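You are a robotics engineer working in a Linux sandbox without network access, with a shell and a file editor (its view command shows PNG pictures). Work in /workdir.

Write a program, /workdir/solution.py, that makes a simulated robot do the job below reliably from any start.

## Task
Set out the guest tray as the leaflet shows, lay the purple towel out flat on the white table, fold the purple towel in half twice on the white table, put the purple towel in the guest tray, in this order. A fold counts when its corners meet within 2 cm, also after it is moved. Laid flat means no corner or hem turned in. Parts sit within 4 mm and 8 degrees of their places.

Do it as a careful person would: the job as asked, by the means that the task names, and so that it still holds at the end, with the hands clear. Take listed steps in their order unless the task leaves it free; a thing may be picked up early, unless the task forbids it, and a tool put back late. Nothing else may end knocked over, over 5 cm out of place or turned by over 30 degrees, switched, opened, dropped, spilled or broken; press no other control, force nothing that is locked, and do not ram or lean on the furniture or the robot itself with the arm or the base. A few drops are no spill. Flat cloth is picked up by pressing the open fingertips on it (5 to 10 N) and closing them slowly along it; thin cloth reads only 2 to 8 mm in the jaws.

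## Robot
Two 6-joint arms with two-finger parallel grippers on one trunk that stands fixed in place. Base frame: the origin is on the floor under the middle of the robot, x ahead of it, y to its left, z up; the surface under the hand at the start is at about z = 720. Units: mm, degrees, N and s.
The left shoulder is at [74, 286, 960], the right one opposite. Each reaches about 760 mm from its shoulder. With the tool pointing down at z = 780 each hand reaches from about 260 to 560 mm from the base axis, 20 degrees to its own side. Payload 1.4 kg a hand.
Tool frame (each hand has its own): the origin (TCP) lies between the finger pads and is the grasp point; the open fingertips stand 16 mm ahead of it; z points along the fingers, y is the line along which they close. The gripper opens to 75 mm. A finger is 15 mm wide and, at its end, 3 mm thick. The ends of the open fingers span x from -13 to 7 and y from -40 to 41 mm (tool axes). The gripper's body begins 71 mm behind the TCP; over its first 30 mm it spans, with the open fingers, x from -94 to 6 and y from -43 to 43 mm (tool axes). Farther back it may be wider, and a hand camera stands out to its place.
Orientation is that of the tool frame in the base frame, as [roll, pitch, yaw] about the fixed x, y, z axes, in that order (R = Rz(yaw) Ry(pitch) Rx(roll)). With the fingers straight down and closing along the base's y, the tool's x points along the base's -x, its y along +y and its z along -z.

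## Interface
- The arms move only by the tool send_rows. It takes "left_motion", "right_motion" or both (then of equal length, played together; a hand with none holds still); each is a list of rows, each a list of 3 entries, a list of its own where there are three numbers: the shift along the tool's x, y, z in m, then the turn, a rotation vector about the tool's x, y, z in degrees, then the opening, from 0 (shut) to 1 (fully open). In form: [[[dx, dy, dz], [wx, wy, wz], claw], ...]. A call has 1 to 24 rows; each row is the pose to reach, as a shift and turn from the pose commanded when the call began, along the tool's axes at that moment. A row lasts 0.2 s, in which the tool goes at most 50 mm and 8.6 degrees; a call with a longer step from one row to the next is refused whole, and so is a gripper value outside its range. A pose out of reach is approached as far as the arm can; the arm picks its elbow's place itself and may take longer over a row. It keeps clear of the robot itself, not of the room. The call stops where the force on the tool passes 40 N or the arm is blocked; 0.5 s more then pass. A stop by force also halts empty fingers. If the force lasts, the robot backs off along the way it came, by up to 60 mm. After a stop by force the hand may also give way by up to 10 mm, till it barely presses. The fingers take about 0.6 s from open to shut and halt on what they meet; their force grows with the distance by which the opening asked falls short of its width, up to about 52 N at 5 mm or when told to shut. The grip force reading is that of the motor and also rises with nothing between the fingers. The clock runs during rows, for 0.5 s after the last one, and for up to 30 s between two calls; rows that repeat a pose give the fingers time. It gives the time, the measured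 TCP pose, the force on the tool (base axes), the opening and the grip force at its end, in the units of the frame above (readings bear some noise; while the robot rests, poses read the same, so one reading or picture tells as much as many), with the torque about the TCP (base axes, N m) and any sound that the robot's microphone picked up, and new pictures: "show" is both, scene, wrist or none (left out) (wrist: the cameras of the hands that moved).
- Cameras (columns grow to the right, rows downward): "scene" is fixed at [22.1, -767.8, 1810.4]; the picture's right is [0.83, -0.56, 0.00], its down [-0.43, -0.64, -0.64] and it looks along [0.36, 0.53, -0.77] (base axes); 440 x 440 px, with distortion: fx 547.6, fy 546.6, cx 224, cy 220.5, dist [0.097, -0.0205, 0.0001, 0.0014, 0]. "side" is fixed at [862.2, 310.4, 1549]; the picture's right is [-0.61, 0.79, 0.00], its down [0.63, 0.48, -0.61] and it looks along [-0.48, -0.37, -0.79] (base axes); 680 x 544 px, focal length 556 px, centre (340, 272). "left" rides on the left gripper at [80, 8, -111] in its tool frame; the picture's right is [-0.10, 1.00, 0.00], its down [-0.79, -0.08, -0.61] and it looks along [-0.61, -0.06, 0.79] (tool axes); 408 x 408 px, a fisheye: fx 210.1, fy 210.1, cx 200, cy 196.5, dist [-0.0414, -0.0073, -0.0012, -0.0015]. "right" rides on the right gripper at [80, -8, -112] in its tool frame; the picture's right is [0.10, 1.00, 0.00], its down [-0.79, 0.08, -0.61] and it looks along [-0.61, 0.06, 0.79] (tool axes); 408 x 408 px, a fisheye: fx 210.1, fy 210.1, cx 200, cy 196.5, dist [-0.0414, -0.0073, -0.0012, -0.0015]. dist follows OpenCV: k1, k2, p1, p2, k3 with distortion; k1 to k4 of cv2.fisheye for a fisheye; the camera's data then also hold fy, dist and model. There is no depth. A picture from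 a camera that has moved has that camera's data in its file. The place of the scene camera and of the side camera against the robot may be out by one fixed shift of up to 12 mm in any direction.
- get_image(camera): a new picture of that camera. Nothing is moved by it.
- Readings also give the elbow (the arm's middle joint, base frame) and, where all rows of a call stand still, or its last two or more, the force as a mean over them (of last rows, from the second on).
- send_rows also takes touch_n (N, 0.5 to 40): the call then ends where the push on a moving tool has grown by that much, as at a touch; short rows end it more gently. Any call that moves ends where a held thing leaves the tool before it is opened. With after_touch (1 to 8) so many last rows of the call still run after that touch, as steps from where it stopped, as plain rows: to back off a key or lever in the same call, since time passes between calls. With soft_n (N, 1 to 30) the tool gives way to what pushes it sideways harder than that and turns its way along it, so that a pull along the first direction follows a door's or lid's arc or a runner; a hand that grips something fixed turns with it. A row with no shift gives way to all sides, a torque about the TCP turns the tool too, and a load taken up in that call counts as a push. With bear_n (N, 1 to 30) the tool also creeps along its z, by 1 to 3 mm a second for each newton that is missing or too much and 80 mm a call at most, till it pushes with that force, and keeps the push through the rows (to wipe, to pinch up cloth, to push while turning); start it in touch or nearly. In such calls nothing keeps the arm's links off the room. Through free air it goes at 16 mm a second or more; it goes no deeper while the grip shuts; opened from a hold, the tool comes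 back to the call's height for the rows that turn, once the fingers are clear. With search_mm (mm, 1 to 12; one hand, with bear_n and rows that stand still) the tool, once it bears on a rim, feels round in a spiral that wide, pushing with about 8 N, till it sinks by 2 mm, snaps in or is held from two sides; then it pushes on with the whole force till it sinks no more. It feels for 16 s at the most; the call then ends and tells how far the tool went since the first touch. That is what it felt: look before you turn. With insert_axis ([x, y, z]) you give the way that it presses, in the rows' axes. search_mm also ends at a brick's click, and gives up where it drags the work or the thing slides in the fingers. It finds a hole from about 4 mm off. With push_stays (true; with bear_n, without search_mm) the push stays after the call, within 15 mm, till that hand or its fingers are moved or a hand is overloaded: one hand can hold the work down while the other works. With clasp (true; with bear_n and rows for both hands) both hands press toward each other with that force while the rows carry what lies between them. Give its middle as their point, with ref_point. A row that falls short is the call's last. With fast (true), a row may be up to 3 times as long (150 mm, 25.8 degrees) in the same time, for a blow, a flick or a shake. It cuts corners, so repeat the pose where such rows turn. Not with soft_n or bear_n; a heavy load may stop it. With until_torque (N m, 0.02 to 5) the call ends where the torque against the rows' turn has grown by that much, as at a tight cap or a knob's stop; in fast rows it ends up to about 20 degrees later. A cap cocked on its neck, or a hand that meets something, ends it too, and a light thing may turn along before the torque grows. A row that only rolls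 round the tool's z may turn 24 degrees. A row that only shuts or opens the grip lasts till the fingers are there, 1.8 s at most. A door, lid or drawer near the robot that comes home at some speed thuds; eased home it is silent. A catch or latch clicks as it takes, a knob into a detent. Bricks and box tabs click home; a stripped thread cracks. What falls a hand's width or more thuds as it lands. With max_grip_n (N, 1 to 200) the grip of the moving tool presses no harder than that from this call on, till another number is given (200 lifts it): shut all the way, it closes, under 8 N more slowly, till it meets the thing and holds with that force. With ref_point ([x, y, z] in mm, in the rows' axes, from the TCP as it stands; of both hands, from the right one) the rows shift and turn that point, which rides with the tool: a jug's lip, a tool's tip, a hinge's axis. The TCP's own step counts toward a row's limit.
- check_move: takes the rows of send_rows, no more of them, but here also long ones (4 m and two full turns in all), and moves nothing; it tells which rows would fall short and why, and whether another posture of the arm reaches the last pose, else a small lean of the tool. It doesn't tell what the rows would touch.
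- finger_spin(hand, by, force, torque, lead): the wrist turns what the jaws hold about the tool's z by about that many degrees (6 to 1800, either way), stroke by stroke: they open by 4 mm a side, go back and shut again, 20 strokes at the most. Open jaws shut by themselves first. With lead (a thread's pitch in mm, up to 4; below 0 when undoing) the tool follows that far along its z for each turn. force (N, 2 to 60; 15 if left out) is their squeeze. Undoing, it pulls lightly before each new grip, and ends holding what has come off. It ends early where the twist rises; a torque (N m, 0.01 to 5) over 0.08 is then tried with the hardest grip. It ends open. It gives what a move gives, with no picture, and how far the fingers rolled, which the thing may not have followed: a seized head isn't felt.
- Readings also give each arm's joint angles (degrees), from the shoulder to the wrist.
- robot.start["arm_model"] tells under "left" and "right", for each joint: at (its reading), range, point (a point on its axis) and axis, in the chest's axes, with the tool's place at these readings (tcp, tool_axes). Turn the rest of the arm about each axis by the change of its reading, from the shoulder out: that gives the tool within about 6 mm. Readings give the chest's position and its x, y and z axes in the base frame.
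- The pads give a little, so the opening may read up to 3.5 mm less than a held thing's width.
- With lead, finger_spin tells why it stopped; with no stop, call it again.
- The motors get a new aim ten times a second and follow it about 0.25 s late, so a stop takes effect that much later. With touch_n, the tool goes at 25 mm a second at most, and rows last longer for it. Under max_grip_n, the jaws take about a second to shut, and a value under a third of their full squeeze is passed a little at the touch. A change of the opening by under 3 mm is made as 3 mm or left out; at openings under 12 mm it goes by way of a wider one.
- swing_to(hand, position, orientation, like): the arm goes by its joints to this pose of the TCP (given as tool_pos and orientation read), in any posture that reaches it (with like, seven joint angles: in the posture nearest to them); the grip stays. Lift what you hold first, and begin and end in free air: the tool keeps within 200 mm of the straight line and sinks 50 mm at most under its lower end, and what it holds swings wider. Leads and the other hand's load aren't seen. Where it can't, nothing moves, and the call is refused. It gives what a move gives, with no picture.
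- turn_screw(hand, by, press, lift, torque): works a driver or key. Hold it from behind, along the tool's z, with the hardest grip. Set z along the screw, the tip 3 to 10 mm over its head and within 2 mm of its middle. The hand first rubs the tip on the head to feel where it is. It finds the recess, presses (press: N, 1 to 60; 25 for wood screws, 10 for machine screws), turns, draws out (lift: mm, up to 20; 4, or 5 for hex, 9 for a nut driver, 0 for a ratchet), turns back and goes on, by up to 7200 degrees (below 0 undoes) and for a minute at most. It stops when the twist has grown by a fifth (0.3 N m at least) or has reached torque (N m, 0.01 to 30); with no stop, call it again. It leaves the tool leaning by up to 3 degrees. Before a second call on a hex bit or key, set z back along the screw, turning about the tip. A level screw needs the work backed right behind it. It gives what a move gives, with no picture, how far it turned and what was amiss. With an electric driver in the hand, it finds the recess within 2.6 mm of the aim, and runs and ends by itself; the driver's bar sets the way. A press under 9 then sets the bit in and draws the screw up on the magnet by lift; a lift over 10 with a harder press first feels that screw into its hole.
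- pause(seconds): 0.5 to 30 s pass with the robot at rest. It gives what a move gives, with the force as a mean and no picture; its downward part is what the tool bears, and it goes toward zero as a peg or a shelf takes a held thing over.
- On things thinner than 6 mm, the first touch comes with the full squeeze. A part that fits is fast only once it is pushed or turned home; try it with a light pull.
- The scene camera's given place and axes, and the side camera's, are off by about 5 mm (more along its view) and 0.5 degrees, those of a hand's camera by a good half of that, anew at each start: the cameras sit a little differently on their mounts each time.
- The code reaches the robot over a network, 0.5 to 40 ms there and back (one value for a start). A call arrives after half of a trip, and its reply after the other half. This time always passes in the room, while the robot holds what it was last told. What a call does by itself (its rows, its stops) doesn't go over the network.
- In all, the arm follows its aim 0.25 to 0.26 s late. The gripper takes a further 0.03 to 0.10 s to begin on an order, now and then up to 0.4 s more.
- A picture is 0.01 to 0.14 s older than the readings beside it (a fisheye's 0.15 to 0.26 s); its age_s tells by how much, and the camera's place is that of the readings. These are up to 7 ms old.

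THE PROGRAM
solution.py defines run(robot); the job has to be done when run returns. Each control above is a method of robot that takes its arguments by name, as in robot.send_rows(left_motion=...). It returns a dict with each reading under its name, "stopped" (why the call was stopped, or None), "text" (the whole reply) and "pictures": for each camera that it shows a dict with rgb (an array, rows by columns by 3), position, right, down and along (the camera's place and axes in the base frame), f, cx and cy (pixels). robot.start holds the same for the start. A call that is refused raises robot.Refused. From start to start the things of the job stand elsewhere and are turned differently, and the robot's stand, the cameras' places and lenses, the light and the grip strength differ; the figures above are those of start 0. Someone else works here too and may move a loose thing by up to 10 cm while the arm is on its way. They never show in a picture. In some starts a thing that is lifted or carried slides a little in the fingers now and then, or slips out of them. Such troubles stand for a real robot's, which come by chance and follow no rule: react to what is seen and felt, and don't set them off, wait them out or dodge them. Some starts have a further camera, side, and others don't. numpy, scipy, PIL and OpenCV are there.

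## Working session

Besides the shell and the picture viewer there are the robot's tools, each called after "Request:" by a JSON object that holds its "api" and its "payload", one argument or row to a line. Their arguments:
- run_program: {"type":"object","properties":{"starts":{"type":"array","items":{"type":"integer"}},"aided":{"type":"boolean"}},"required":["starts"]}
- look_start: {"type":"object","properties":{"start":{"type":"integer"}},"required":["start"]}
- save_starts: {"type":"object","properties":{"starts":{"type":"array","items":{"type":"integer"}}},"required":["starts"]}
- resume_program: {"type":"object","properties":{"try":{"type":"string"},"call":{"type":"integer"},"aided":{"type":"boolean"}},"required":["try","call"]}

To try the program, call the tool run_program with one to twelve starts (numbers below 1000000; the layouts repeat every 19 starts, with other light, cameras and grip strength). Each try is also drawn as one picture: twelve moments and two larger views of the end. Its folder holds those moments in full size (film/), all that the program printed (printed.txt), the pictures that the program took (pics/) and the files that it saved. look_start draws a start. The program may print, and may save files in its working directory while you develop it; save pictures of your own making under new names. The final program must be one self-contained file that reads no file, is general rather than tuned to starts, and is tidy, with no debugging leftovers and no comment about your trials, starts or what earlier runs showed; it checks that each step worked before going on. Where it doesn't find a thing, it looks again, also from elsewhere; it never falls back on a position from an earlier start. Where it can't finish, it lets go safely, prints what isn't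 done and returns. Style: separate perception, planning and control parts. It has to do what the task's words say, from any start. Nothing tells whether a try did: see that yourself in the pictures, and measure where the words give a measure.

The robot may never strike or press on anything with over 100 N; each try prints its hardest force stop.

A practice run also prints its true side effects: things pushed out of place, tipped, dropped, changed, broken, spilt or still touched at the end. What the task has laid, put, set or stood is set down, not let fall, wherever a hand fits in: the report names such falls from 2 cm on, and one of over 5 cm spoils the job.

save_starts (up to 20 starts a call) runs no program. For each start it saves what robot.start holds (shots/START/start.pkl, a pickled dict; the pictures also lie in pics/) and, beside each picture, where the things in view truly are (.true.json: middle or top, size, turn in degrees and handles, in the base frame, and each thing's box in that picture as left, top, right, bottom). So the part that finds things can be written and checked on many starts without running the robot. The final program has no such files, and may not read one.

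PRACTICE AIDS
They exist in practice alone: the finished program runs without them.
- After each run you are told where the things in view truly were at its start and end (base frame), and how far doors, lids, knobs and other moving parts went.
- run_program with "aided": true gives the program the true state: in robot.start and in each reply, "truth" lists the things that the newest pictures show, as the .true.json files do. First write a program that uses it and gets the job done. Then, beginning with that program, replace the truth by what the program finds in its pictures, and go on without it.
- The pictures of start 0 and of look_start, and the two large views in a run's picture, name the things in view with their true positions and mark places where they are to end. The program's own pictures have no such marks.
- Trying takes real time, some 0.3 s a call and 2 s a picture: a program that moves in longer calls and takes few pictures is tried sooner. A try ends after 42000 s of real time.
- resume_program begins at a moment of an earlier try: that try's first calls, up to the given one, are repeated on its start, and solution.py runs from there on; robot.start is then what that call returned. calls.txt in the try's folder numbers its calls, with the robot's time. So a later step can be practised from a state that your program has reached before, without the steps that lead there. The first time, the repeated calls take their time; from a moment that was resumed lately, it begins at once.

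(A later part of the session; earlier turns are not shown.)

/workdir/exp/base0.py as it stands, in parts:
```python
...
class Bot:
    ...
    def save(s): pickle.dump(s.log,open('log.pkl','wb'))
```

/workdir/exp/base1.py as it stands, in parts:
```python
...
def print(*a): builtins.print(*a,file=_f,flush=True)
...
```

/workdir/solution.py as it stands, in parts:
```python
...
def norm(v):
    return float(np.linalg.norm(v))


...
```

Request:
{"api": "run_program", "payload": {
  "starts": [285,287,289,291,293,294,296,298,299,300,301,302],
  "aided": false
}}

```text
start 285: the program ran to its end; ended at 617 s after 392 calls; force stops 0; side effects: none; picture: runs/058_start285/film.png
truly, at the start (base frame, mm): small shampoo bottle middle [465.0, -385.0, 770.0], turned -83.0 degrees; small conditioner bottle middle [530.0, -315.0, 770.0], turned -84.0 degrees; small body wash bottle middle [530.0, -385.0, 770.0], turned -97.0 degrees; small lotion bottle middle [465.0, -315.0, 770.0], turned -97.0 degrees; china soap dish middle [375.0, -323.0, 736.0], turned -88.0 degrees; guest soap middle [290.0, -395.0, 739.0], turned -92.0 degrees; cotton pad jar middle [387.0, -403.0, 756.0], turned -90.0 degrees; wooden jar lid middle [278.0, -320.0, 737.0], turned -88.0 degrees; purple towel middle [584.0, 277.0, 733.0], its own corners [[713.0, 147.0, 727.0], [669.0, 414.0, 723.0], [427.0, 391.0, 725.0], [495.0, 143.0, 723.0]], 53% lying open; white table top [615.0, -260.0, 720.0], turned -90.0 degrees; guest tray top [405.0, -55.0, 734.0], turned -90.0 degrees; bamboo guest tray middle [405.0, -112.0, 741.0], turned -90.0 degrees; green work board middle [395.0, -190.0, 724.0], turned -90.0 degrees
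truly, at the end (base frame, mm): small shampoo bottle middle [500.0, -173.0, 776.0], turned -175.0 degrees; small conditioner bottle middle [436.0, -173.0, 776.0], turned -40.0 degrees; small body wash bottle middle [372.0, -173.0, 776.0], turned -83.0 degrees; small lotion bottle middle [309.0, -174.0, 776.0], turned -92.0 degrees; china soap dish middle [342.0, -225.0, 742.0], turned -90.0 degrees; guest soap middle [338.0, -226.0, 750.0], turned -90.0 degrees; cotton pad jar middle [469.0, -226.0, 762.0], turned -157.0 degrees; wooden jar lid middle [469.0, -227.0, 792.0], turned -158.0 degrees; purple towel middle [413.0, -56.0, 747.0], its own corners [[494.0, 25.0, 758.0], [499.0, 20.0, 737.0], [494.0, 22.0, 742.0], [496.0, 27.0, 749.0]], 25% lying open; white table top [615.0, -260.0, 720.0], turned -90.0 degrees; guest tray top [405.0, -55.0, 734.0], turned -90.0 degrees; green work board middle [395.0, -190.0, 724.0], turned -90.0 degrees; bamboo guest tray middle [405.0, -112.0, 741.0], turned -90.0 degrees; guest tray leaflet middle [755.0, -262.0, 853.0], turned -97.0 degrees
The tray is set out, and the towel lies folded in it.

start 287: the program ran to its end; ended at 679 s after 407 calls; force stops 0; side effects: none; picture: runs/058_start287/film.png
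truly, at the start (base frame, mm): small shampoo bottle middle [415.0, -435.0, 770.0], turned -83.0 degrees; small conditioner bottle middle [488.0, -356.0, 770.0], turned -94.0 degrees; small body wash bottle middle [480.0, -435.0, 770.0], turned -97.0 degrees; small lotion bottle middle [415.0, -365.0, 770.0], turned -97.0 degrees; china soap dish middle [325.0, -373.0, 736.0], turned -88.0 degrees; guest soap middle [240.0, -445.0, 739.0], turned -92.0 degrees; cotton pad jar middle [354.0, -460.0, 756.0], turned -68.0 degrees; wooden jar lid middle [228.0, -370.0, 737.0], turned -88.0 degrees; purple towel middle [569.0, 234.0, 733.0], its own corners [[618.0, 57.0, 727.0], [711.0, 312.0, 723.0], [489.0, 411.0, 725.0], [426.0, 160.0, 723.0]], 54% lying open; white table top [565.0, -310.0, 720.0], turned -90.0 degrees; guest tray top [355.0, -105.0, 734.0], turned -90.0 degrees; bamboo guest tray middle [355.0, -162.0, 741.0], turned -90.0 degrees; green work board middle [345.0, -240.0, 724.0], turned -90.0 degrees
truly, at the end (base frame, mm): small shampoo bottle middle [451.0, -224.0, 776.0], turned 8.0 degrees; small conditioner bottle middle [386.0, -224.0, 776.0], turned -75.0 degrees; small body wash bottle middle [322.0, -223.0, 776.0], turned 55.0 degrees; small lotion bottle middle [259.0, -223.0, 776.0], turned 9.0 degrees; china soap dish middle [292.0, -275.0, 742.0], turned -90.0 degrees; guest soap middle [291.0, -276.0, 750.0], turned -90.0 degrees; cotton pad jar middle [418.0, -275.0, 762.0], turned -121.0 degrees; wooden jar lid middle [417.0, -275.0, 792.0], turned 144.0 degrees; purple towel middle [361.0, -100.0, 747.0], its own corners [[453.0, -42.0, 759.0], [450.0, -36.0, 737.0], [442.0, -31.0, 742.0], [441.0, -30.0, 750.0]], 25% lying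 open; white table top [565.0, -310.0, 720.0], turned -90.0 degrees; guest tray top [355.0, -105.0, 734.0], turned -90.0 degrees; green work board middle [345.0, -240.0, 724.0], turned -90.0 degrees; bamboo guest tray middle [355.0, -162.0, 741.0], turned -90.0 degrees; guest tray leaflet middle [666.0, -341.0, 853.0], turned -91.0 degrees
The tray is set out, and the towel lies folded in it.

start 289: the program ran to its end; ended at 747 s after 468 calls; force stops 0; side effects: none; picture: runs/058_start289/film.png
truly, at the start (base frame, mm): small shampoo bottle middle [416.0, -413.0, 770.0], turned -79.0 degrees; small conditioner bottle middle [493.0, -369.0, 770.0], turned -118.0 degrees; small body wash bottle middle [480.0, -435.0, 770.0], turned -97.0 degrees; small lotion bottle middle [415.0, -365.0, 770.0], turned -97.0 degrees; china soap dish middle [325.0, -373.0, 736.0], turned -88.0 degrees; guest soap middle [240.0, -445.0, 739.0], turned -92.0 degrees; cotton pad jar middle [337.0, -453.0, 756.0], turned -90.0 degrees; wooden jar lid middle [228.0, -370.0, 737.0], turned -88.0 degrees; purple towel middle [539.0, 226.0, 733.0], its own corners [[567.0, 45.0, 727.0], [689.0, 288.0, 723.0], [479.0, 411.0, 725.0], [389.0, 170.0, 723.0]], 54% lying open; white table top [565.0, -310.0, 720.0], turned -90.0 degrees; guest tray top [355.0, -105.0, 734.0], turned -90.0 degrees; bamboo guest tray middle [355.0, -162.0, 741.0], turned -90.0 degrees; green work board middle [345.0, -240.0, 724.0], turned -90.0 degrees
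truly, at the end (base frame, mm): small shampoo bottle middle [450.0, -224.0, 776.0], turned 32.0 degrees; small conditioner bottle middle [387.0, -224.0, 776.0], turned -21.0 degrees; small body wash bottle middle [322.0, -223.0, 776.0], turned 144.0 degrees; small lotion bottle middle [259.0, -223.0, 776.0], turned 3.0 degrees; china soap dish middle [290.0, -277.0, 742.0], turned -90.0 degrees; guest soap middle [290.0, -276.0, 750.0], turned -90.0 degrees; cotton pad jar middle [420.0, -276.0, 762.0], turned -135.0 degrees; wooden jar lid middle [419.0, -276.0, 792.0], turned 139.0 degrees; purple towel middle [362.0, -101.0, 748.0], its own corners [[446.0, -33.0, 756.0], [452.0, -38.0, 737.0], [445.0, -30.0, 741.0], [446.0, -29.0, 747.0]], 25% lying open; white table top [565.0, -310.0, 720.0], turned -90.0 degrees; guest tray top [355.0, -105.0, 734.0], turned -90.0 degrees; green work board middle [345.0, -240.0, 724.0], turned -90.0 degrees; bamboo guest tray middle [355.0, -162.0, 741.0], turned -90.0 degrees; guest tray leaflet middle [692.0, -210.0, 853.0], turned -85.0 degrees
Trying again: the body wash bottle isn't seen to sit in its place.
Trying again: the soap dish isn't where it was.
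The tray is set out, and the towel lies folded in it.

start 291: the program ran to its end; ended at 679 s after 433 calls; force stops 0; side effects: none; picture: runs/058_start291/film.png
truly, at the start (base frame, mm): small shampoo bottle middle [419.0, -410.0, 770.0], turned 89.0 degrees; small conditioner bottle middle [480.0, -365.0, 770.0], turned -84.0 degrees; small body wash bottle middle [480.0, -435.0, 770.0], turned -97.0 degrees; small lotion bottle middle [415.0, -365.0, 770.0], turned -97.0 degrees; china soap dish middle [325.0, -373.0, 736.0], turned -88.0 degrees; guest soap middle [240.0, -445.0, 739.0], turned -92.0 degrees; cotton pad jar middle [352.0, -469.0, 756.0], turned -22.0 degrees; wooden jar lid middle [228.0, -370.0, 737.0], turned -88.0 degrees; purple towel middle [524.0, 222.0, 733.0], its own corners [[579.0, 47.0, 727.0], [663.0, 305.0, 723.0], [438.0, 396.0, 725.0], [384.0, 144.0, 723.0]], 54% lying open; white table top [565.0, -310.0, 720.0], turned -90.0 degrees; guest tray top [355.0, -105.0, 734.0], turned -90.0 degrees; green work board middle [345.0, -240.0, 724.0], turned -90.0 degrees; bamboo guest tray middle [355.0, -162.0, 741.0], turned -90.0 degrees; guest tray leaflet middle [678.0, -303.0, 853.0], turned -97.0 degrees
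truly, at the end (base frame, mm): small shampoo bottle middle [451.0, -224.0, 776.0], turned -162.0 degrees; small conditioner bottle middle [387.0, -223.0, 776.0], turned -56.0 degrees; small body wash bottle middle [322.0, -223.0, 776.0], turned 60.0 degrees; small lotion bottle middle [258.0, -223.0, 776.0], turned 13.0 degrees; china soap dish middle [292.0, -277.0, 742.0], turned -90.0 degrees; guest soap middle [292.0, -275.0, 750.0], turned -91.0 degrees; cotton pad jar middle [420.0, -276.0, 762.0], turned -67.0 degrees; wooden jar lid middle [419.0, -276.0, 792.0], turned 138.0 degrees; purple towel middle [361.0, -99.0, 748.0], its own corners [[451.0, -33.0, 754.0], [451.0, -32.0, 737.0], [448.0, -36.0, 743.0], [451.0, -27.0, 748.0]], 25% lying open; white table top [565.0, -310.0, 720.0], turned -90.0 degrees; guest tray top [355.0, -105.0, 734.0], turned -90.0 degrees; green work board middle [345.0, -240.0, 724.0], turned -90.0 degrees; bamboo guest tray middle [355.0, -162.0, 741.0], turned -90.0 degrees; guest tray leaflet middle [678.0, -303.0, 853.0], turned -97.0 degrees
The tray is set out, and the towel lies folded in it.

start 293: the program ran to its end; ended at 880 s after 522 calls; force stops 0; side effects: none; picture: runs/058_start293/film.png
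truly, at the start (base frame, mm): small shampoo bottle middle [415.0, -435.0, 770.0], turned -83.0 degrees; small conditioner bottle middle [480.0, -365.0, 770.0], turned -84.0 degrees; small body wash bottle middle [480.0, -435.0, 770.0], turned -97.0 degrees; small lotion bottle middle [415.0, -365.0, 770.0], turned -97.0 degrees; china soap dish middle [325.0, -373.0, 736.0], turned -88.0 degrees; guest soap middle [266.0, -464.0, 739.0], turned 86.0 degrees; cotton pad jar middle [337.0, -453.0, 756.0], turned -90.0 degrees; wooden jar lid middle [228.0, -370.0, 737.0], turned -88.0 degrees; purple towel middle [510.0, 218.0, 733.0], its own corners [[566.0, 43.0, 727.0], [649.0, 301.0, 723.0], [423.0, 392.0, 725.0], [370.0, 139.0, 723.0]], 54% lying open; white table top [565.0, -310.0, 720.0], turned -90.0 degrees; guest tray top [355.0, -105.0, 734.0], turned -90.0 degrees; bamboo guest tray middle [355.0, -162.0, 741.0], turned -90.0 degrees; green work board middle [345.0, -240.0, 724.0], turned -90.0 degrees; guest tray leaflet middle [675.0, -307.0, 853.0], turned -103.0 degrees
truly, at the end (base frame, mm): small shampoo bottle middle [450.0, -223.0, 776.0], turned 49.0 degrees; small conditioner bottle middle [387.0, -223.0, 776.0], turned -33.0 degrees; small body wash bottle middle [323.0, -224.0, 776.0], turned 55.0 degrees; small lotion bottle middle [259.0, -224.0, 776.0], turned -82.0 degrees; china soap dish middle [292.0, -275.0, 742.0], turned -90.0 degrees; guest soap middle [291.0, -275.0, 750.0], turned 88.0 degrees; cotton pad jar middle [418.0, -275.0, 762.0], turned -133.0 degrees; wooden jar lid middle [418.0, -275.0, 792.0], turned 161.0 degrees; purple towel middle [361.0, -100.0, 747.0], its own corners [[455.0, -43.0, 753.0], [451.0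, -34.0, 737.0], [447.0, -33.0, 743.0], [443.0, -30.0, 750.0]], 26% lying open; white table top [565.0, -310.0, 720.0], turned -90.0 degrees; guest tray top [355.0, -105.0, 734.0], turned -90.0 degrees; green work board middle [345.0, -240.0, 724.0], turned -90.0 degrees; bamboo guest tray middle [355.0, -162.0, 741.0], turned -90.0 degrees; guest tray leaflet middle [675.0, -307.0, 853.0], turned -103.0 degrees
Trying again: the conditioner bottle isn't seen to sit in its place.
Trying again: the soap dish isn't seen to sit in its place.
Trying again: the soap dish isn't seen to sit in its place.
Trying again: the soap dish isn't seen to sit in its place.
Trying again: the soap dish isn't seen to sit in its place.
The tray is set out, and the towel lies folded in it.

start 294: the program ran to its end; ended at 645 s after 388 calls; force stops 0; side effects: none; picture: runs/058_start294/film.png
truly, at the start (base frame, mm): small shampoo bottle middle [515.0, -335.0, 770.0], turned -83.0 degrees; small conditioner bottle middle [580.0, -265.0, 770.0], turned -84.0 degrees; small body wash bottle middle [580.0, -335.0, 770.0], turned -97.0 degrees; small lotion bottle middle [515.0, -265.0, 770.0], turned -97.0 degrees; china soap dish middle [425.0, -273.0, 736.0], turned -88.0 degrees; guest soap middle [367.0, -366.0, 739.0], turned 102.0 degrees; cotton pad jar middle [437.0, -353.0, 756.0], turned -90.0 degrees; wooden jar lid middle [328.0, -270.0, 737.0], turned -88.0 degrees; purple towel middle [586.0, 359.0, 733.0], its own corners [[662.0, 192.0, 727.0], [714.0, 458.0, 723.0], [479.0, 522.0, 725.0], [456.0, 265.0, 723.0]], 54% lying open; white table top [665.0, -210.0, 720.0], turned -90.0 degrees; guest tray top [455.0, -5.0, 734.0], turned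 -90.0 degrees; bamboo guest tray middle [455.0, -62.0, 741.0], turned -90.0 degrees; green work board middle [445.0, -140.0, 724.0], turned -90.0 degrees
truly, at the end (base frame, mm): small shampoo bottle middle [552.0, -123.0, 776.0], turned -53.0 degrees; small conditioner bottle middle [486.0, -123.0, 776.0], turned 6.0 degrees; small body wash bottle middle [423.0, -123.0, 776.0], turned -25.0 degrees; small lotion bottle middle [358.0, -123.0, 776.0], turned -167.0 degrees; china soap dish middle [391.0, -176.0, 742.0], turned 90.0 degrees; guest soap middle [390.0, -176.0, 750.0], turned -89.0 degrees; cotton pad jar middle [520.0, -176.0, 762.0], turned -176.0 degrees; wooden jar lid middle [519.0, -176.0, 792.0], turned 175.0 degrees; purple towel middle [463.0, -7.0, 747.0], its own corners [[542.0, 75.0, 755.0], [549.0, 70.0, 737.0], [546.0, 69.0, 743.0], [544.0, 76.0, 750.0]], 25% lying open; white table top [665.0, -210.0, 720.0], turned -90.0 degrees; guest tray top [455.0, -5.0, 734.0], turned -90.0 degrees; green work board middle [445.0, -140.0, 724.0], turned -90.0 degrees; bamboo guest tray middle [455.0, -62.0, 741.0], turned -90.0 degrees; guest tray leaflet middle [742.0, -105.0, 853.0], turned -89.0 degrees
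The tray is set out, and the towel lies folded in it.

start 296: the program ran to its end; ended at 643 s after 408 calls; force stops 0; side effects: none; picture: runs/058_start296/film.png
truly, at the start (base frame, mm): small shampoo bottle middle [427.0, -461.0, 770.0], turned 150.0 degrees; small conditioner bottle middle [480.0, -365.0, 770.0], turned -84.0 degrees; small body wash bottle middle [403.0, -410.0, 770.0], turned -3.0 degrees; small lotion bottle middle [415.0, -365.0, 770.0], turned -97.0 degrees; china soap dish middle [325.0, -373.0, 736.0], turned -88.0 degrees; guest soap middle [240.0, -445.0, 739.0], turned -92.0 degrees; cotton pad jar middle [337.0, -453.0, 756.0], turned -90.0 degrees; wooden jar lid middle [228.0, -370.0, 737.0], turned -88.0 degrees; purple towel middle [565.0, 237.0, 733.0], its own corners [[585.0, 55.0, 727.0], [717.0, 292.0, 723.0], [513.0, 424.0, 725.0], [412.0, 187.0, 723.0]], 54% lying open; white table top [565.0, -310.0, 720.0], turned -90.0 degrees; guest tray top [355.0, -105.0, 734.0], turned -90.0 degrees; green work board middle [345.0, -240.0, 724.0], turned -90.0 degrees; bamboo guest tray middle [355.0, -162.0, 741.0], turned -90.0 degrees; guest tray leaflet middle [652.0, -405.0, 853.0], turned -95.0 degrees
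truly, at the end (base frame, mm): small shampoo bottle middle [450.0, -223.0, 776.0], turned -95.0 degrees; small conditioner bottle middle [386.0, -223.0, 776.0], turned -63.0 degrees; small body wash bottle middle [323.0, -224.0, 776.0], turned 59.0 degrees; small lotion bottle middle [259.0, -224.0, 776.0], turned -77.0 degrees; china soap dish middle [292.0, -275.0, 742.0], turned -90.0 degrees; guest soap middle [292.0, -275.0, 750.0], turned -91.0 degrees; cotton pad jar middle [420.0, -275.0, 762.0], turned -129.0 degrees; wooden jar lid middle [420.0, -275.0, 792.0], turned -117.0 degrees; purple towel middle [361.0, -99.0, 747.0], its own corners [[447.0, -37.0, 754.0], [454.0, -33.0, 737.0], [450.0, -34.0, 743.0], [450.0, -25.0, 748.0]], 26% lying open; white table top [565.0, -310.0, 720.0], turned -90.0 degrees; guest tray top [355.0, -105.0, 734.0], turned -90.0 degrees; green work board middle [345.0, -240.0, 724.0], turned -90.0 degrees; bamboo guest tray middle [355.0, -162.0, 741.0], turned -90.0 degrees; guest tray leaflet middle [652.0, -405.0, 853.0], turned -95.0 degrees
Trying again: the lotion bottle has slipped out of the fingers.
The tray is set out, and the towel lies folded in it.

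start 298: the program ran to its end; ended at 943 s after 515 calls; force stops 0; side effects: none; picture: runs/058_start298/film.png
truly, at the start (base frame, mm): small shampoo bottle middle [415.0, -435.0, 770.0], turned -83.0 degrees; small conditioner bottle middle [480.0, -365.0, 770.0], turned -84.0 degrees; small body wash bottle middle [486.0, -448.0, 770.0], turned 113.0 degrees; small lotion bottle middle [415.0, -365.0, 770.0], turned -97.0 degrees; china soap dish middle [325.0, -373.0, 736.0], turned -88.0 degrees; guest soap middle [240.0, -445.0, 739.0], turned -92.0 degrees; cotton pad jar middle [337.0, -453.0, 756.0], turned -90.0 degrees; wooden jar lid middle [228.0, -370.0, 737.0], turned -88.0 degrees; purple towel middle [470.0, 229.0, 733.0], its own corners [[501.0, 48.0, 727.0], [619.0, 293.0, 723.0], [407.0, 413.0, 725.0], [321.0, 170.0, 723.0]], 54% lying open; white table top [565.0, -310.0, 720.0], turned -90.0 degrees; guest tray top [355.0, -105.0, 734.0], turned -90.0 degrees; green work board middle [345.0, -240.0, 724.0], turned -90.0 degrees; bamboo guest tray middle [355.0, -162.0, 741.0], turned -90.0 degrees; guest tray leaflet middle [685.0, -329.0, 853.0], turned -79.0 degrees
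truly, at the end (base frame, mm): small shampoo bottle middle [452.0, -223.0, 776.0], turned 34.0 degrees; small conditioner bottle middle [386.0, -223.0, 776.0], turned 4.0 degrees; small body wash bottle middle [322.0, -223.0, 776.0], turned -71.0 degrees; small lotion bottle middle [258.0, -223.0, 776.0], turned -5.0 degrees; china soap dish middle [291.0, -276.0, 742.0], turned -90.0 degrees; guest soap middle [292.0, -275.0, 750.0], turned 90.0 degrees; cotton pad jar middle [418.0, -275.0, 762.0], turned -149.0 degrees; wooden jar lid middle [418.0, -275.0, 792.0], turned 152.0 degrees; purple towel middle [362.0, -97.0, 748.0], its own corners [[450.0, -29.0, 765.0], [455.0, -48.0, 737.0], [448.0, -37.0, 748.0], [461.0, -34.0, 754.0]], 25% lying open; white table top [565.0, -310.0, 720.0], turned -90.0 degrees; guest tray top [355.0, -105.0, 734.0], turned -90.0 degrees; green work board middle [345.0, -240.0, 724.0], turned -90.0 degrees; bamboo guest tray middle [355.0, -162.0, 741.0], turned -90.0 degrees; guest tray leaflet middle [685.0, -329.0, 853.0], turned -79.0 degrees
Trying again: the shampoo bottle has slipped out of the fingers.
Trying again: these aren't found: soap dish.
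Trying again: the soap has slipped out of the fingers.
The tray is set out, and the towel lies folded in it.

start 299: the program ran to its end; ended at 639 s after 403 calls; force stops 0; side effects: none; picture: runs/058_start299/film.png
truly, at the start (base frame, mm): small shampoo bottle middle [415.0, -435.0, 770.0], turned -83.0 degrees; small conditioner bottle middle [473.0, -402.0, 770.0], turned 173.0 degrees; small body wash bottle middle [472.0, -470.0, 770.0], turned -104.0 degrees; small lotion bottle middle [415.0, -365.0, 770.0], turned -97.0 degrees; china soap dish middle [325.0, -373.0, 736.0], turned -88.0 degrees; guest soap middle [258.0, -442.0, 739.0], turned 81.0 degrees; cotton pad jar middle [337.0, -453.0, 756.0], turned -90.0 degrees; wooden jar lid middle [228.0, -370.0, 737.0], turned -88.0 degrees; purple towel middle [519.0, 215.0, 733.0], its own corners [[580.0, 42.0, 727.0], [655.0, 303.0, 723.0], [426.0, 386.0, 725.0], [382.0, 131.0, 723.0]], 54% lying open; white table top [565.0, -310.0, 720.0], turned -90.0 degrees; guest tray top [355.0, -105.0, 734.0], turned -90.0 degrees; green work board middle [345.0, -240.0, 724.0], turned -90.0 degrees; bamboo guest tray middle [355.0, -162.0, 741.0], turned -90.0 degrees; guest tray leaflet middle [674.0, -218.0, 853.0], turned -103.0 degrees
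truly, at the end (base frame, mm): small shampoo bottle middle [451.0, -223.0, 776.0], turned 43.0 degrees; small conditioner bottle middle [387.0, -223.0, 776.0], turned -98.0 degrees; small body wash bottle middle [322.0, -223.0, 776.0], turned -95.0 degrees; small lotion bottle middle [258.0, -222.0, 776.0], turned -85.0 degrees; china soap dish middle [291.0, -276.0, 742.0], turned -90.0 degrees; guest soap middle [293.0, -277.0, 750.0], turned 90.0 degrees; cotton pad jar middle [418.0, -276.0, 762.0], turned -134.0 degrees; wooden jar lid middle [418.0, -276.0, 792.0], turned 141.0 degrees; purple towel middle [359.0, -95.0, 748.0], its own corners [[451.0, -26.0, 755.0], [451.0, -31.0, 737.0], [450.0, -33.0, 743.0], [452.0, -31.0, 748.0]], 25% lying open; white table top [565.0, -310.0, 720.0], turned -90.0 degrees; guest tray top [355.0, -105.0, 734.0], turned -90.0 degrees; green work board middle [345.0, -240.0, 724.0], turned -90.0 degrees; bamboo guest tray middle [355.0, -162.0, 741.0], turned -90.0 degrees; guest tray leaflet middle [674.0, -218.0, 853.0], turned -103.0 degrees
The tray is set out, and the towel lies folded in it.

start 300: the program ran to its end; ended at 612 s after 383 calls; force stops 0; side effects: none; picture: runs/058_start300/film.png
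truly, at the start (base frame, mm): small shampoo bottle middle [465.0, -485.0, 770.0], turned -83.0 degrees; small conditioner bottle middle [536.0, -403.0, 770.0], turned 105.0 degrees; small body wash bottle middle [531.0, -505.0, 770.0], turned 138.0 degrees; small lotion bottle middle [448.0, -434.0, 770.0], turned -6.0 degrees; china soap dish middle [375.0, -423.0, 736.0], turned -88.0 degrees; guest soap middle [290.0, -495.0, 739.0], turned -92.0 degrees; cotton pad jar middle [387.0, -503.0, 756.0], turned -90.0 degrees; wooden jar lid middle [278.0, -420.0, 737.0], turned -88.0 degrees; purple towel middle [588.0, 177.0, 733.0], its own corners [[658.0, 8.0, 727.0], [719.0, 272.0, 723.0], [486.0, 343.0, 725.0], [455.0, 87.0, 723.0]], 54% lying open; white table top [615.0, -360.0, 720.0], turned -90.0 degrees; guest tray top [405.0, -155.0, 734.0], turned -90.0 degrees; green work board middle [395.0, -290.0, 724.0], turned -90.0 degrees; bamboo guest tray middle [405.0, -212.0, 741.0], turned -90.0 degrees
truly, at the end (base frame, mm): small shampoo bottle middle [500.0, -272.0, 776.0], turned -127.0 degrees; small conditioner bottle middle [437.0, -272.0, 776.0], turned 11.0 degrees; small body wash bottle middle [372.0, -273.0, 776.0], turned -134.0 degrees; small lotion bottle middle [308.0, -273.0, 776.0], turned 104.0 degrees; china soap dish middle [341.0, -325.0, 742.0], turned -90.0 degrees; guest soap middle [339.0, -327.0, 750.0], turned -90.0 degrees; cotton pad jar middle [468.0, -325.0, 762.0], turned -134.0 degrees; wooden jar lid middle [468.0, -325.0, 792.0], turned -131.0 degrees; purple towel middle [410.0, -148.0, 749.0], its own corners [[502.0, -81.0, 753.0], [504.0, -93.0, 737.0], [498.0, -85.0, 739.0], [499.0, -83.0, 745.0]], 24%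 lying open; white table top [615.0, -360.0, 720.0], turned -90.0 degrees; guest tray top [405.0, -155.0, 734.0], turned -90.0 degrees; green work board middle [395.0, -290.0, 724.0], turned -90.0 degrees; bamboo guest tray middle [405.0, -212.0, 741.0], turned -90.0 degrees; guest tray leaflet middle [736.0, -355.0, 853.0], turned -75.0 degrees
The tray is set out, and the towel lies folded in it.

start 301: the program ran to its end; ended at 654 s after 406 calls; force stops 0; side effects: none; picture: runs/058_start301/film.png
truly, at the start (base frame, mm): small shampoo bottle middle [415.0, -335.0, 770.0], turned -83.0 degrees; small conditioner bottle middle [494.0, -282.0, 770.0], turned -4.0 degrees; small body wash bottle middle [480.0, -335.0, 770.0], turned -97.0 degrees; small lotion bottle middle [415.0, -265.0, 770.0], turned -97.0 degrees; china soap dish middle [325.0, -273.0, 736.0], turned -88.0 degrees; guest soap middle [240.0, -345.0, 739.0], turned -92.0 degrees; cotton pad jar middle [337.0, -353.0, 756.0], turned -90.0 degrees; wooden jar lid middle [228.0, -270.0, 737.0], turned -88.0 degrees; purple towel middle [537.0, 313.0, 733.0], its own corners [[638.0, 160.0, 727.0], [647.0, 431.0, 723.0], [405.0, 456.0, 725.0], [424.0, 199.0, 723.0]], 55% lying open; white table top [565.0, -210.0, 720.0], turned -90.0 degrees; guest tray top [355.0, -5.0, 734.0], turned -90.0 degrees; bamboo guest tray middle [355.0, -62.0, 741.0], turned -90.0 degrees; green work board middle [345.0, -140.0, 724.0], turned -90.0 degrees
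truly, at the end (base frame, mm): small shampoo bottle middle [452.0, -123.0, 776.0], turned 9.0 degrees; small conditioner bottle middle [386.0, -123.0, 776.0], turned 16.0 degrees; small body wash bottle middle [322.0, -123.0, 776.0], turned 55.0 degrees; small lotion bottle middle [258.0, -123.0, 776.0], turned -8.0 degrees; china soap dish middle [292.0, -176.0, 742.0], turned 89.0 degrees; guest soap middle [290.0, -176.0, 750.0], turned 90.0 degrees; cotton pad jar middle [418.0, -175.0, 762.0], turned -155.0 degrees; wooden jar lid middle [418.0, -174.0, 792.0], turned 150.0 degrees; purple towel middle [360.0, -4.0, 748.0], its own corners [[448.0, 76.0, 754.0], [445.0, 68.0, 737.0], [441.0, 70.0, 742.0], [449.0, 68.0, 748.0]], 24% lying open; white table top [565.0, -210.0, 720.0], turned -90.0 degrees; guest tray top [355.0, -5.0, 734.0], turned -90.0 degrees; green work board middle [345.0, -140.0, 724.0], turned -90.0 degrees; bamboo guest tray middle [355.0, -62.0, 741.0], turned -90.0 degrees; guest tray leaflet middle [700.0, -156.0, 853.0], turned -93.0 degrees
The tray is set out, and the towel lies folded in it.

start 302: the program ran to its end; ended at 641 s after 406 calls; force stops 0; side effects: none; picture: runs/058_start302/film.png
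truly, at the start (base frame, mm): small shampoo bottle middle [415.0, -485.0, 770.0], turned -83.0 degrees; small conditioner bottle middle [480.0, -415.0, 770.0], turned -84.0 degrees; small body wash bottle middle [461.0, -468.0, 770.0], turned 93.0 degrees; small lotion bottle middle [415.0, -415.0, 770.0], turned -97.0 degrees; china soap dish middle [325.0, -423.0, 736.0], turned -88.0 degrees; guest soap middle [262.0, -506.0, 739.0], turned 169.0 degrees; cotton pad jar middle [337.0, -503.0, 756.0], turned -90.0 degrees; wooden jar lid middle [228.0, -420.0, 737.0], turned -88.0 degrees; purple towel middle [559.0, 180.0, 733.0], its own corners [[576.0, -3.0, 727.0], [712.0, 232.0, 723.0], [511.0, 368.0, 725.0], [406.0, 132.0, 723.0]], 54% lying open; white table top [565.0, -360.0, 720.0], turned -90.0 degrees; guest tray top [355.0, -155.0, 734.0], turned -90.0 degrees; bamboo guest tray middle [355.0, -212.0, 741.0], turned -90.0 degrees; green work board middle [345.0, -290.0, 724.0], turned -90.0 degrees
truly, at the end (base frame, mm): small shampoo bottle middle [450.0, -273.0, 776.0], turned -50.0 degrees; small conditioner bottle middle [387.0, -274.0, 776.0], turned -31.0 degrees; small body wash bottle middle [322.0, -273.0, 776.0], turned 105.0 degrees; small lotion bottle middle [258.0, -273.0, 776.0], turned -82.0 degrees; china soap dish middle [292.0, -325.0, 742.0], turned -90.0 degrees; guest soap middle [292.0, -326.0, 750.0], turned 91.0 degrees; cotton pad jar middle [419.0, -325.0, 762.0], turned -136.0 degrees; wooden jar lid middle [418.0, -326.0, 792.0], turned 147.0 degrees; purple towel middle [364.0, -147.0, 748.0], its own corners [[456.0, -78.0, 765.0], [459.0, -92.0, 737.0], [457.0, -82.0, 749.0], [452.0, -81.0, 757.0]], 25%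 lying open; white table top [565.0, -360.0, 720.0], turned -90.0 degrees; guest tray top [355.0, -155.0, 734.0], turned -90.0 degrees; green work board middle [345.0, -290.0, 724.0], turned -90.0 degrees; bamboo guest tray middle [355.0, -212.0, 741.0], turned -90.0 degrees; guest tray leaflet middle [698.0, -356.0, 853.0], turned -74.0 degrees
The tray is set out, and the towel lies folded in it.
```

```bash
cd /workdir; cmp solution.py tmp/solution_058.py && echo same; python - <<'EOF'
import numpy as np, itertools
R={
285:((405,-112),[(500,-173),(436,-173),(372,-173),(309,-174),(342,-225),(338,-226),(469,-226),(469,-227)],[[494,25,758],[499,20,737],[494,22,742],[496,27,749]]),
287:((355,-162),[(451,-224),(386,-224),(322,-223),(259,-223),(292,-275),(291,-276),(418,-275),(417,-275)],[[453,-42,759],[450,-36,737],[442,-31,742],[441,-30,750]]),
289:((355,-162),[(450,-224),(387,-224),(322,-223),(259,-223),(290,-277),(290,-276),(420,-276),(419,-276)],[[446,-33,756],[452,-38,737],[445,-30,741],[446,-29,747]]),
291:((355,-162),[(451,-224),(387,-223),(322,-223),(258,-223),(292,-277),(292,-275),(420,-276),(419,-276)],[[451,-33,754],[451,-32,737],[448,-36,743],[451,-27,748]]),
293:((355,-162),[(450,-223),(387,-223),(323,-224),(259,-224),(292,-275),(291,-275),(418,-275),(418,-275)],[[455,-43,753],[451,-34,737],[447,-33,743],[443,-30,750]]),
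294:((455,-62),[(552,-123),(486,-123),(423,-123),(358,-123),(391,-176),(390,-176),(520,-176),(519,-176)],[[542,75,755],[549,70,737],[546,69,743],[544,76,750]]),
296:((355,-162),[(450,-223),(386,-223),(323,-224),(259,-224),(292,-275),(292,-275),(420,-275),(420,-275)],[[447,-37,754],[454,-33,737],[450,-34,743],[450,-25,748]]),
298:((355,-162),[(452,-223),(386,-223),(322,-223),(258,-223),(291,-276),(292,-275),(418,-275),(418,-275)],[[450,-29,765],[455,-48,737],[448,-37,748],[461,-34,754]]),
299:((355,-162),[(451,-223),(387,-223),(322,-223),(258,-222),(291,-276),(293,-277),(418,-276),(418,-276)],[[451,-26,755],[451,-31,737],[450,-33,743],[452,-31,748]]),
300:((405,-212),[(500,-272),(437,-272),(372,-273),(308,-273),(341,-325),(339,-327),(468,-325),(468,-325)],[[502,-81,753],[504,-93,737],[498,-85,739],[499,-83,745]]),
301:((355,-62),[(452,-123),(386,-123),(322,-123),(258,-123),(292,-176),(290,-176),(418,-175),(418,-174)],[[448,76,754],[445,68,737],[441,70,742],[449,68,748]]),
302:((355,-212),[(450,-273),(387,-274),(322,-273),(258,-273),(292,-325),(292,-326),(419,-325),(418,-326)],[[456,-78,765],[459,-92,737],[457,-82,749],[452,-81,757]])}
seats=np.array([(96,-61.5),(32,-61.5),(-32,-61.5),(-96,-61.5),(-63.8,-114.2),(-63.8,-114.2),(63.8,-114.1),(63.8,-114.1)])
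for s,(t,p,c) in R.items():
    e=np.linalg.norm(np.array(p)-t-seats,axis=1);c=np.array(c,float);pairs=list(itertools.combinations(c,2))
    print(s,'parts max %.1f (#%d)'%(e.max(),e.argmax()),'corners horiz %.1f  3D %.1f'%(max(np.linalg.norm((a-b)[:2]) for a,b in pairs),max(np.linalg.norm(a-b) for a,b in pairs)))
EOF
for d in runs/058_start*; do echo $d $(grep -ciE "fell|fall|drop" $d/printed.txt) $(tail -1 $d/printed.txt | cut -c1-100); done
```

```text
same
285 parts max 3.2 (#5) corners horiz 7.6  3D 22.2
287 parts max 2.1 (#7) corners horiz 17.0  3D 23.0
289 parts max 1.4 (#4) corners horiz 10.8  3D 20.5
291 parts max 1.4 (#5) corners horiz 9.5  3D 17.0
293 parts max 1.4 (#4) corners horiz 17.7  3D 18.8
294 parts max 1.2 (#5) corners horiz 8.6  3D 19.9
296 parts max 1.6 (#6) corners horiz 12.4  3D 18.8
298 parts max 1.4 (#5) corners horiz 19.6  3D 34.2
299 parts max 2.0 (#5) corners horiz 7.1  3D 18.7
300 parts max 2.3 (#5) corners horiz 12.2  3D 20.1
301 parts max 2.2 (#7) corners horiz 9.2  3D 19.0
302 parts max 1.4 (#4) corners horiz 14.3  3D 31.4
runs/058_start285 0 The tray is set out, and the towel lies folded in it.
runs/058_start287 0 The tray is set out, and the towel lies folded in it.
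runs/058_start289 0 The tray is set out, and the towel lies folded in it.
runs/058_start291 0 The tray is set out, and the towel lies folded in it.
runs/058_start293 0 The tray is set out, and the towel lies folded in it.
runs/058_start294 0 The tray is set out, and the towel lies folded in it.
runs/058_start296 0 The tray is set out, and the towel lies folded in it.
runs/058_start298 0 The tray is set out, and the towel lies folded in it.
runs/058_start299 0 The tray is set out, and the towel lies folded in it.
runs/058_start300 0 The tray is set out, and the towel lies folded in it.
runs/058_start301 0 The tray is set out, and the towel lies folded in it.
runs/058_start302 0 The tray is set out, and the towel lies folded in it.
```

View /workdir/runs/058_start298/film.png

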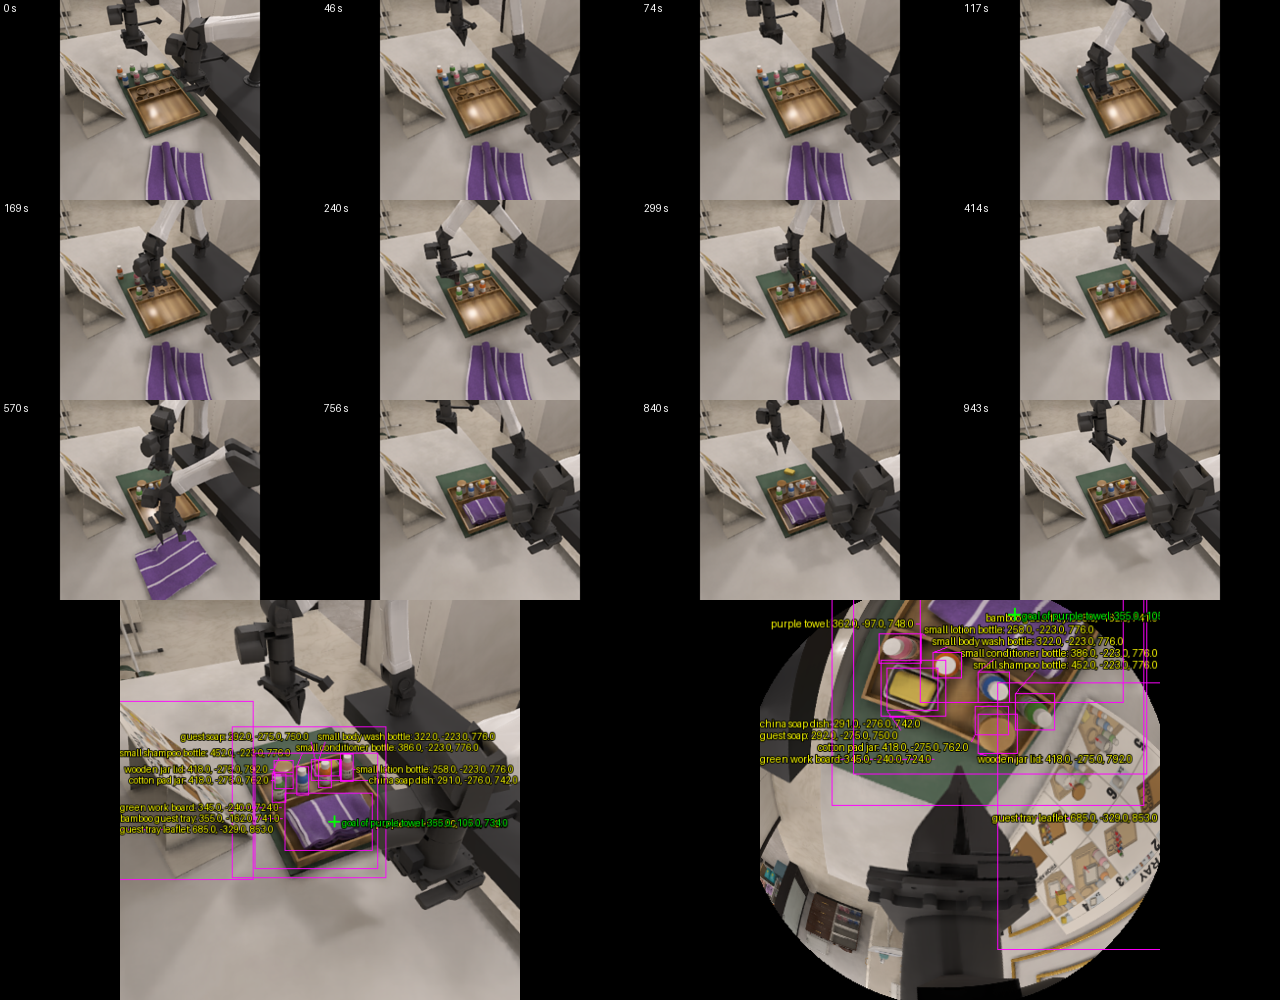

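```bash
cd /workdir; cat src/z_run.py; cat runs/058_start298/printed.txt; ls runs/058_start298 runs/058_start298/pics | head -30; ls runs/058_start298/pics | tail -60 | tr '\n' ' '; awk 'NR>=415' runs/058_start298/calls.txt | cut -c1-110 | head -110
```

```text
# =============================================================================
# The job as a whole
# =============================================================================


def run(robot):
    body = Body(robot)
    scene = Scene(body)
    tray, towel = TrayWork(body, scene), TowelWork(body, scene)
    steps = [("finding the tray", scene.get_ready, None),
             ("setting out the tray", tray.set_out, tray.let_go),
             ("laying the towel flat", towel.lay_flat, towel.let_go),
             ("folding the towel twice", towel.fold_twice, towel.let_go),
             ("putting the towel in the tray", towel.put_in_tray, towel.let_go),
             ("checking the tray", tray.set_out, tray.let_go)]
    for done, (name, step, let_go) in enumerate(steps):
        try:
            step()
        except (Trouble, robot.Refused) as trouble:
            print(f"Stopped at {name}: {trouble}. Not done: {', '.join(name for name, _, _ in steps[done:])}.")
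            trace("STOPPED", name, trouble)  #dev
            with contextlib.suppress(Trouble, robot.Refused):
                if let_go:
                    let_go()
            return
    print("The tray is set out, and the towel lies folded in it.")
Trying again: the shampoo bottle has slipped out of the fingers.
Trying again: these aren't found: soap dish.
Trying again: the soap has slipped out of the fingers.
The tray is set out, and the towel lies folded in it.
runs/058_start298:
calls.txt
film
film.png
pics
printed.txt
solution.py

runs/058_start298/pics:
000_left.json
000_left.png
000_right.json
000_right.png
000_scene.json
000_scene.png
000_side.json
000_side.png
001_left.json
001_left.png
003_left.json
003_left.png
006_left.json
006_left.png
008_left.json
008_left.png
012_right.json
012_right.png
014_right.json
014_right.png
017_right.json
467_right.json 467_right.png 469_right.json 469_right.png 471_right.json 471_right.png 474_right.json 474_right.png 476_right.json 476_right.png 478_right.json 478_right.png 480_right.json 480_right.png 483_right.json 483_right.png 485_right.json 485_right.png 487_right.json 487_right.png 492_right.json 492_right.png 494_right.json 494_right.png 496_right.json 496_right.png 498_right.json 498_right.png 501_right.json 501_right.png 503_right.json 503_right.png 515_right.json 515_right.png 517_right.json 517_right.png 519_right.json 519_right.png 521_right.json 521_right.png 531_right.json 531_right.png 534_right.json 534_right.png 537_right.json 537_right.png 539_right.json 539_right.png 549_right.json 549_right.png 551_right.json 551_right.png 560_right.json 560_right.png 562_right.json 562_right.png 565_right.json 565_right.png 567_right.json 567_right.png 415 678.7 s send_rows
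416 682.1 s send_rows
417 685.2 s send_rows
418 685.3 s get_image
419 688.0 s send_rows
420 688.0 s get_image
421 692.0 s send_rows
422 692.0 s get_image
423 703.1 s send_rows
424 703.1 s get_image
425 714.2 s send_rows
426 714.2 s get_image
427 725.2 s send_rows
428 725.2 s get_image
429 735.8 s send_rows
430 735.8 s get_image
431 745.7 s send_rows
432 745.7 s get_image
433 756.4 s send_rows
434 756.4 s get_image
435 769.2 s send_rows
436 769.3 s get_image
437 782.2 s send_rows
438 782.2 s get_image
439 792.0 s send_rows
440 792.8 s send_rows
441 797.0 s send_rows
442 797.0 s get_image
443 800.9 s send_rows
444 801.0 s get_image
445 811.2 s send_rows
446 811.2 s get_image
447 821.6 s send_rows
448 821.6 s get_image
449 822.7 s check_move
450 827.1 s send_rows
451 827.1 s get_image
452 829.0 s send_rows
453 829.0 s get_image
454 830.2 s send_rows
455 831.1 s send_rows
456 832.6 s send_rows
457 834.4 s send_rows
458 835.5 s send_rows
459 836.2 s check_move
460 840.0 s send_rows
461 840.9 s send_rows
462 841.7 s send_rows
463 846.5 s send_rows
464 846.5 s get_image
465 850.5 s send_rows
466 850.5 s get_image
467 860.2 s send_rows
468 860.2 s get_image
469 866.4 s send_rows
470 866.4 s get_image
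471 868.6 s send_rows
472 869.6 s send_rows
473 871.5 s send_rows
474 874.1 s send_rows
475 875.5 s send_rows
476 877.4 s send_rows
477 880.4 s send_rows
478 882.1 s send_rows
479 884.1 s send_rows
480 884.1 s get_image
481 889.2 s send_rows
482 889.2 s get_image
483 890.6 s check_move
484 893.3 s send_rows
485 893.3 s get_image
486 895.2 s send_rows
487 895.2 s get_image
488 896.3 s send_rows
489 897.2 s send_rows
490 898.6 s send_rows
491 899.6 s send_rows
492 901.5 s send_rows
493 902.6 s send_rows
494 903.7 s check_move
495 910.2 s send_rows
496 911.8 s send_rows
497 911.8 s get_image
498 913.8 s send_rows
499 913.8 s get_image
500 915.7 s send_rows
501 917.2 s send_rows
502 918.8 s send_rows
503 920.3 s send_rows
504 921.9 s send_rows
505 923.3 s send_rows
506 924.2 s send_rows
507 926.0 s send_rows
508 926.0 s get_image
509 931.0 s send_rows
510 931.0 s get_image
511 937.3 s send_rows
512 937.3 s get_image
513 941.2 s send_rows
514 941.2 s get_image
515 943.2 s send_rows
```

```bash
cd /workdir; for d in runs/055_start* runs/058_start*; do l=$(ls $d/pics | grep '_left.png' | tail -1 | cut -d_ -f1); n=$(ls $d/pics | grep '_right.png' | awk -F_ -v l=$l '$1+0>l+0' | wc -l); echo -n "${d: -3}:$n "; done; echo; python - <<'EOF'
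from PIL import Image
import glob
fs=[f for f in sorted(glob.glob('runs/058_start298/pics/*_right.png')) if 465<=int(f.split('/')[-1][:3])<=478][:6]
print(fs)
M=Image.new('RGB',(408*3,408*2))
for i,f in enumerate(fs): M.paste(Image.open(f),(408*(i%3),408*(i//3)))
M.save('tmp/m298.png')
EOF
```

```text
266:3 267:3 268:3 269:3 271:3 273:3 275:3 276:3 278:4 281:8 283:135 284:3 285:3 287:3 289:3 291:3 293:3 294:3 296:3 298:31 299:4 300:3 301:3 302:3 
['runs/058_start298/pics/465_right.png', 'runs/058_start298/pics/467_right.png', 'runs/058_start298/pics/469_right.png', 'runs/058_start298/pics/471_right.png', 'runs/058_start298/pics/474_right.png', 'runs/058_start298/pics/476_right.png']
```

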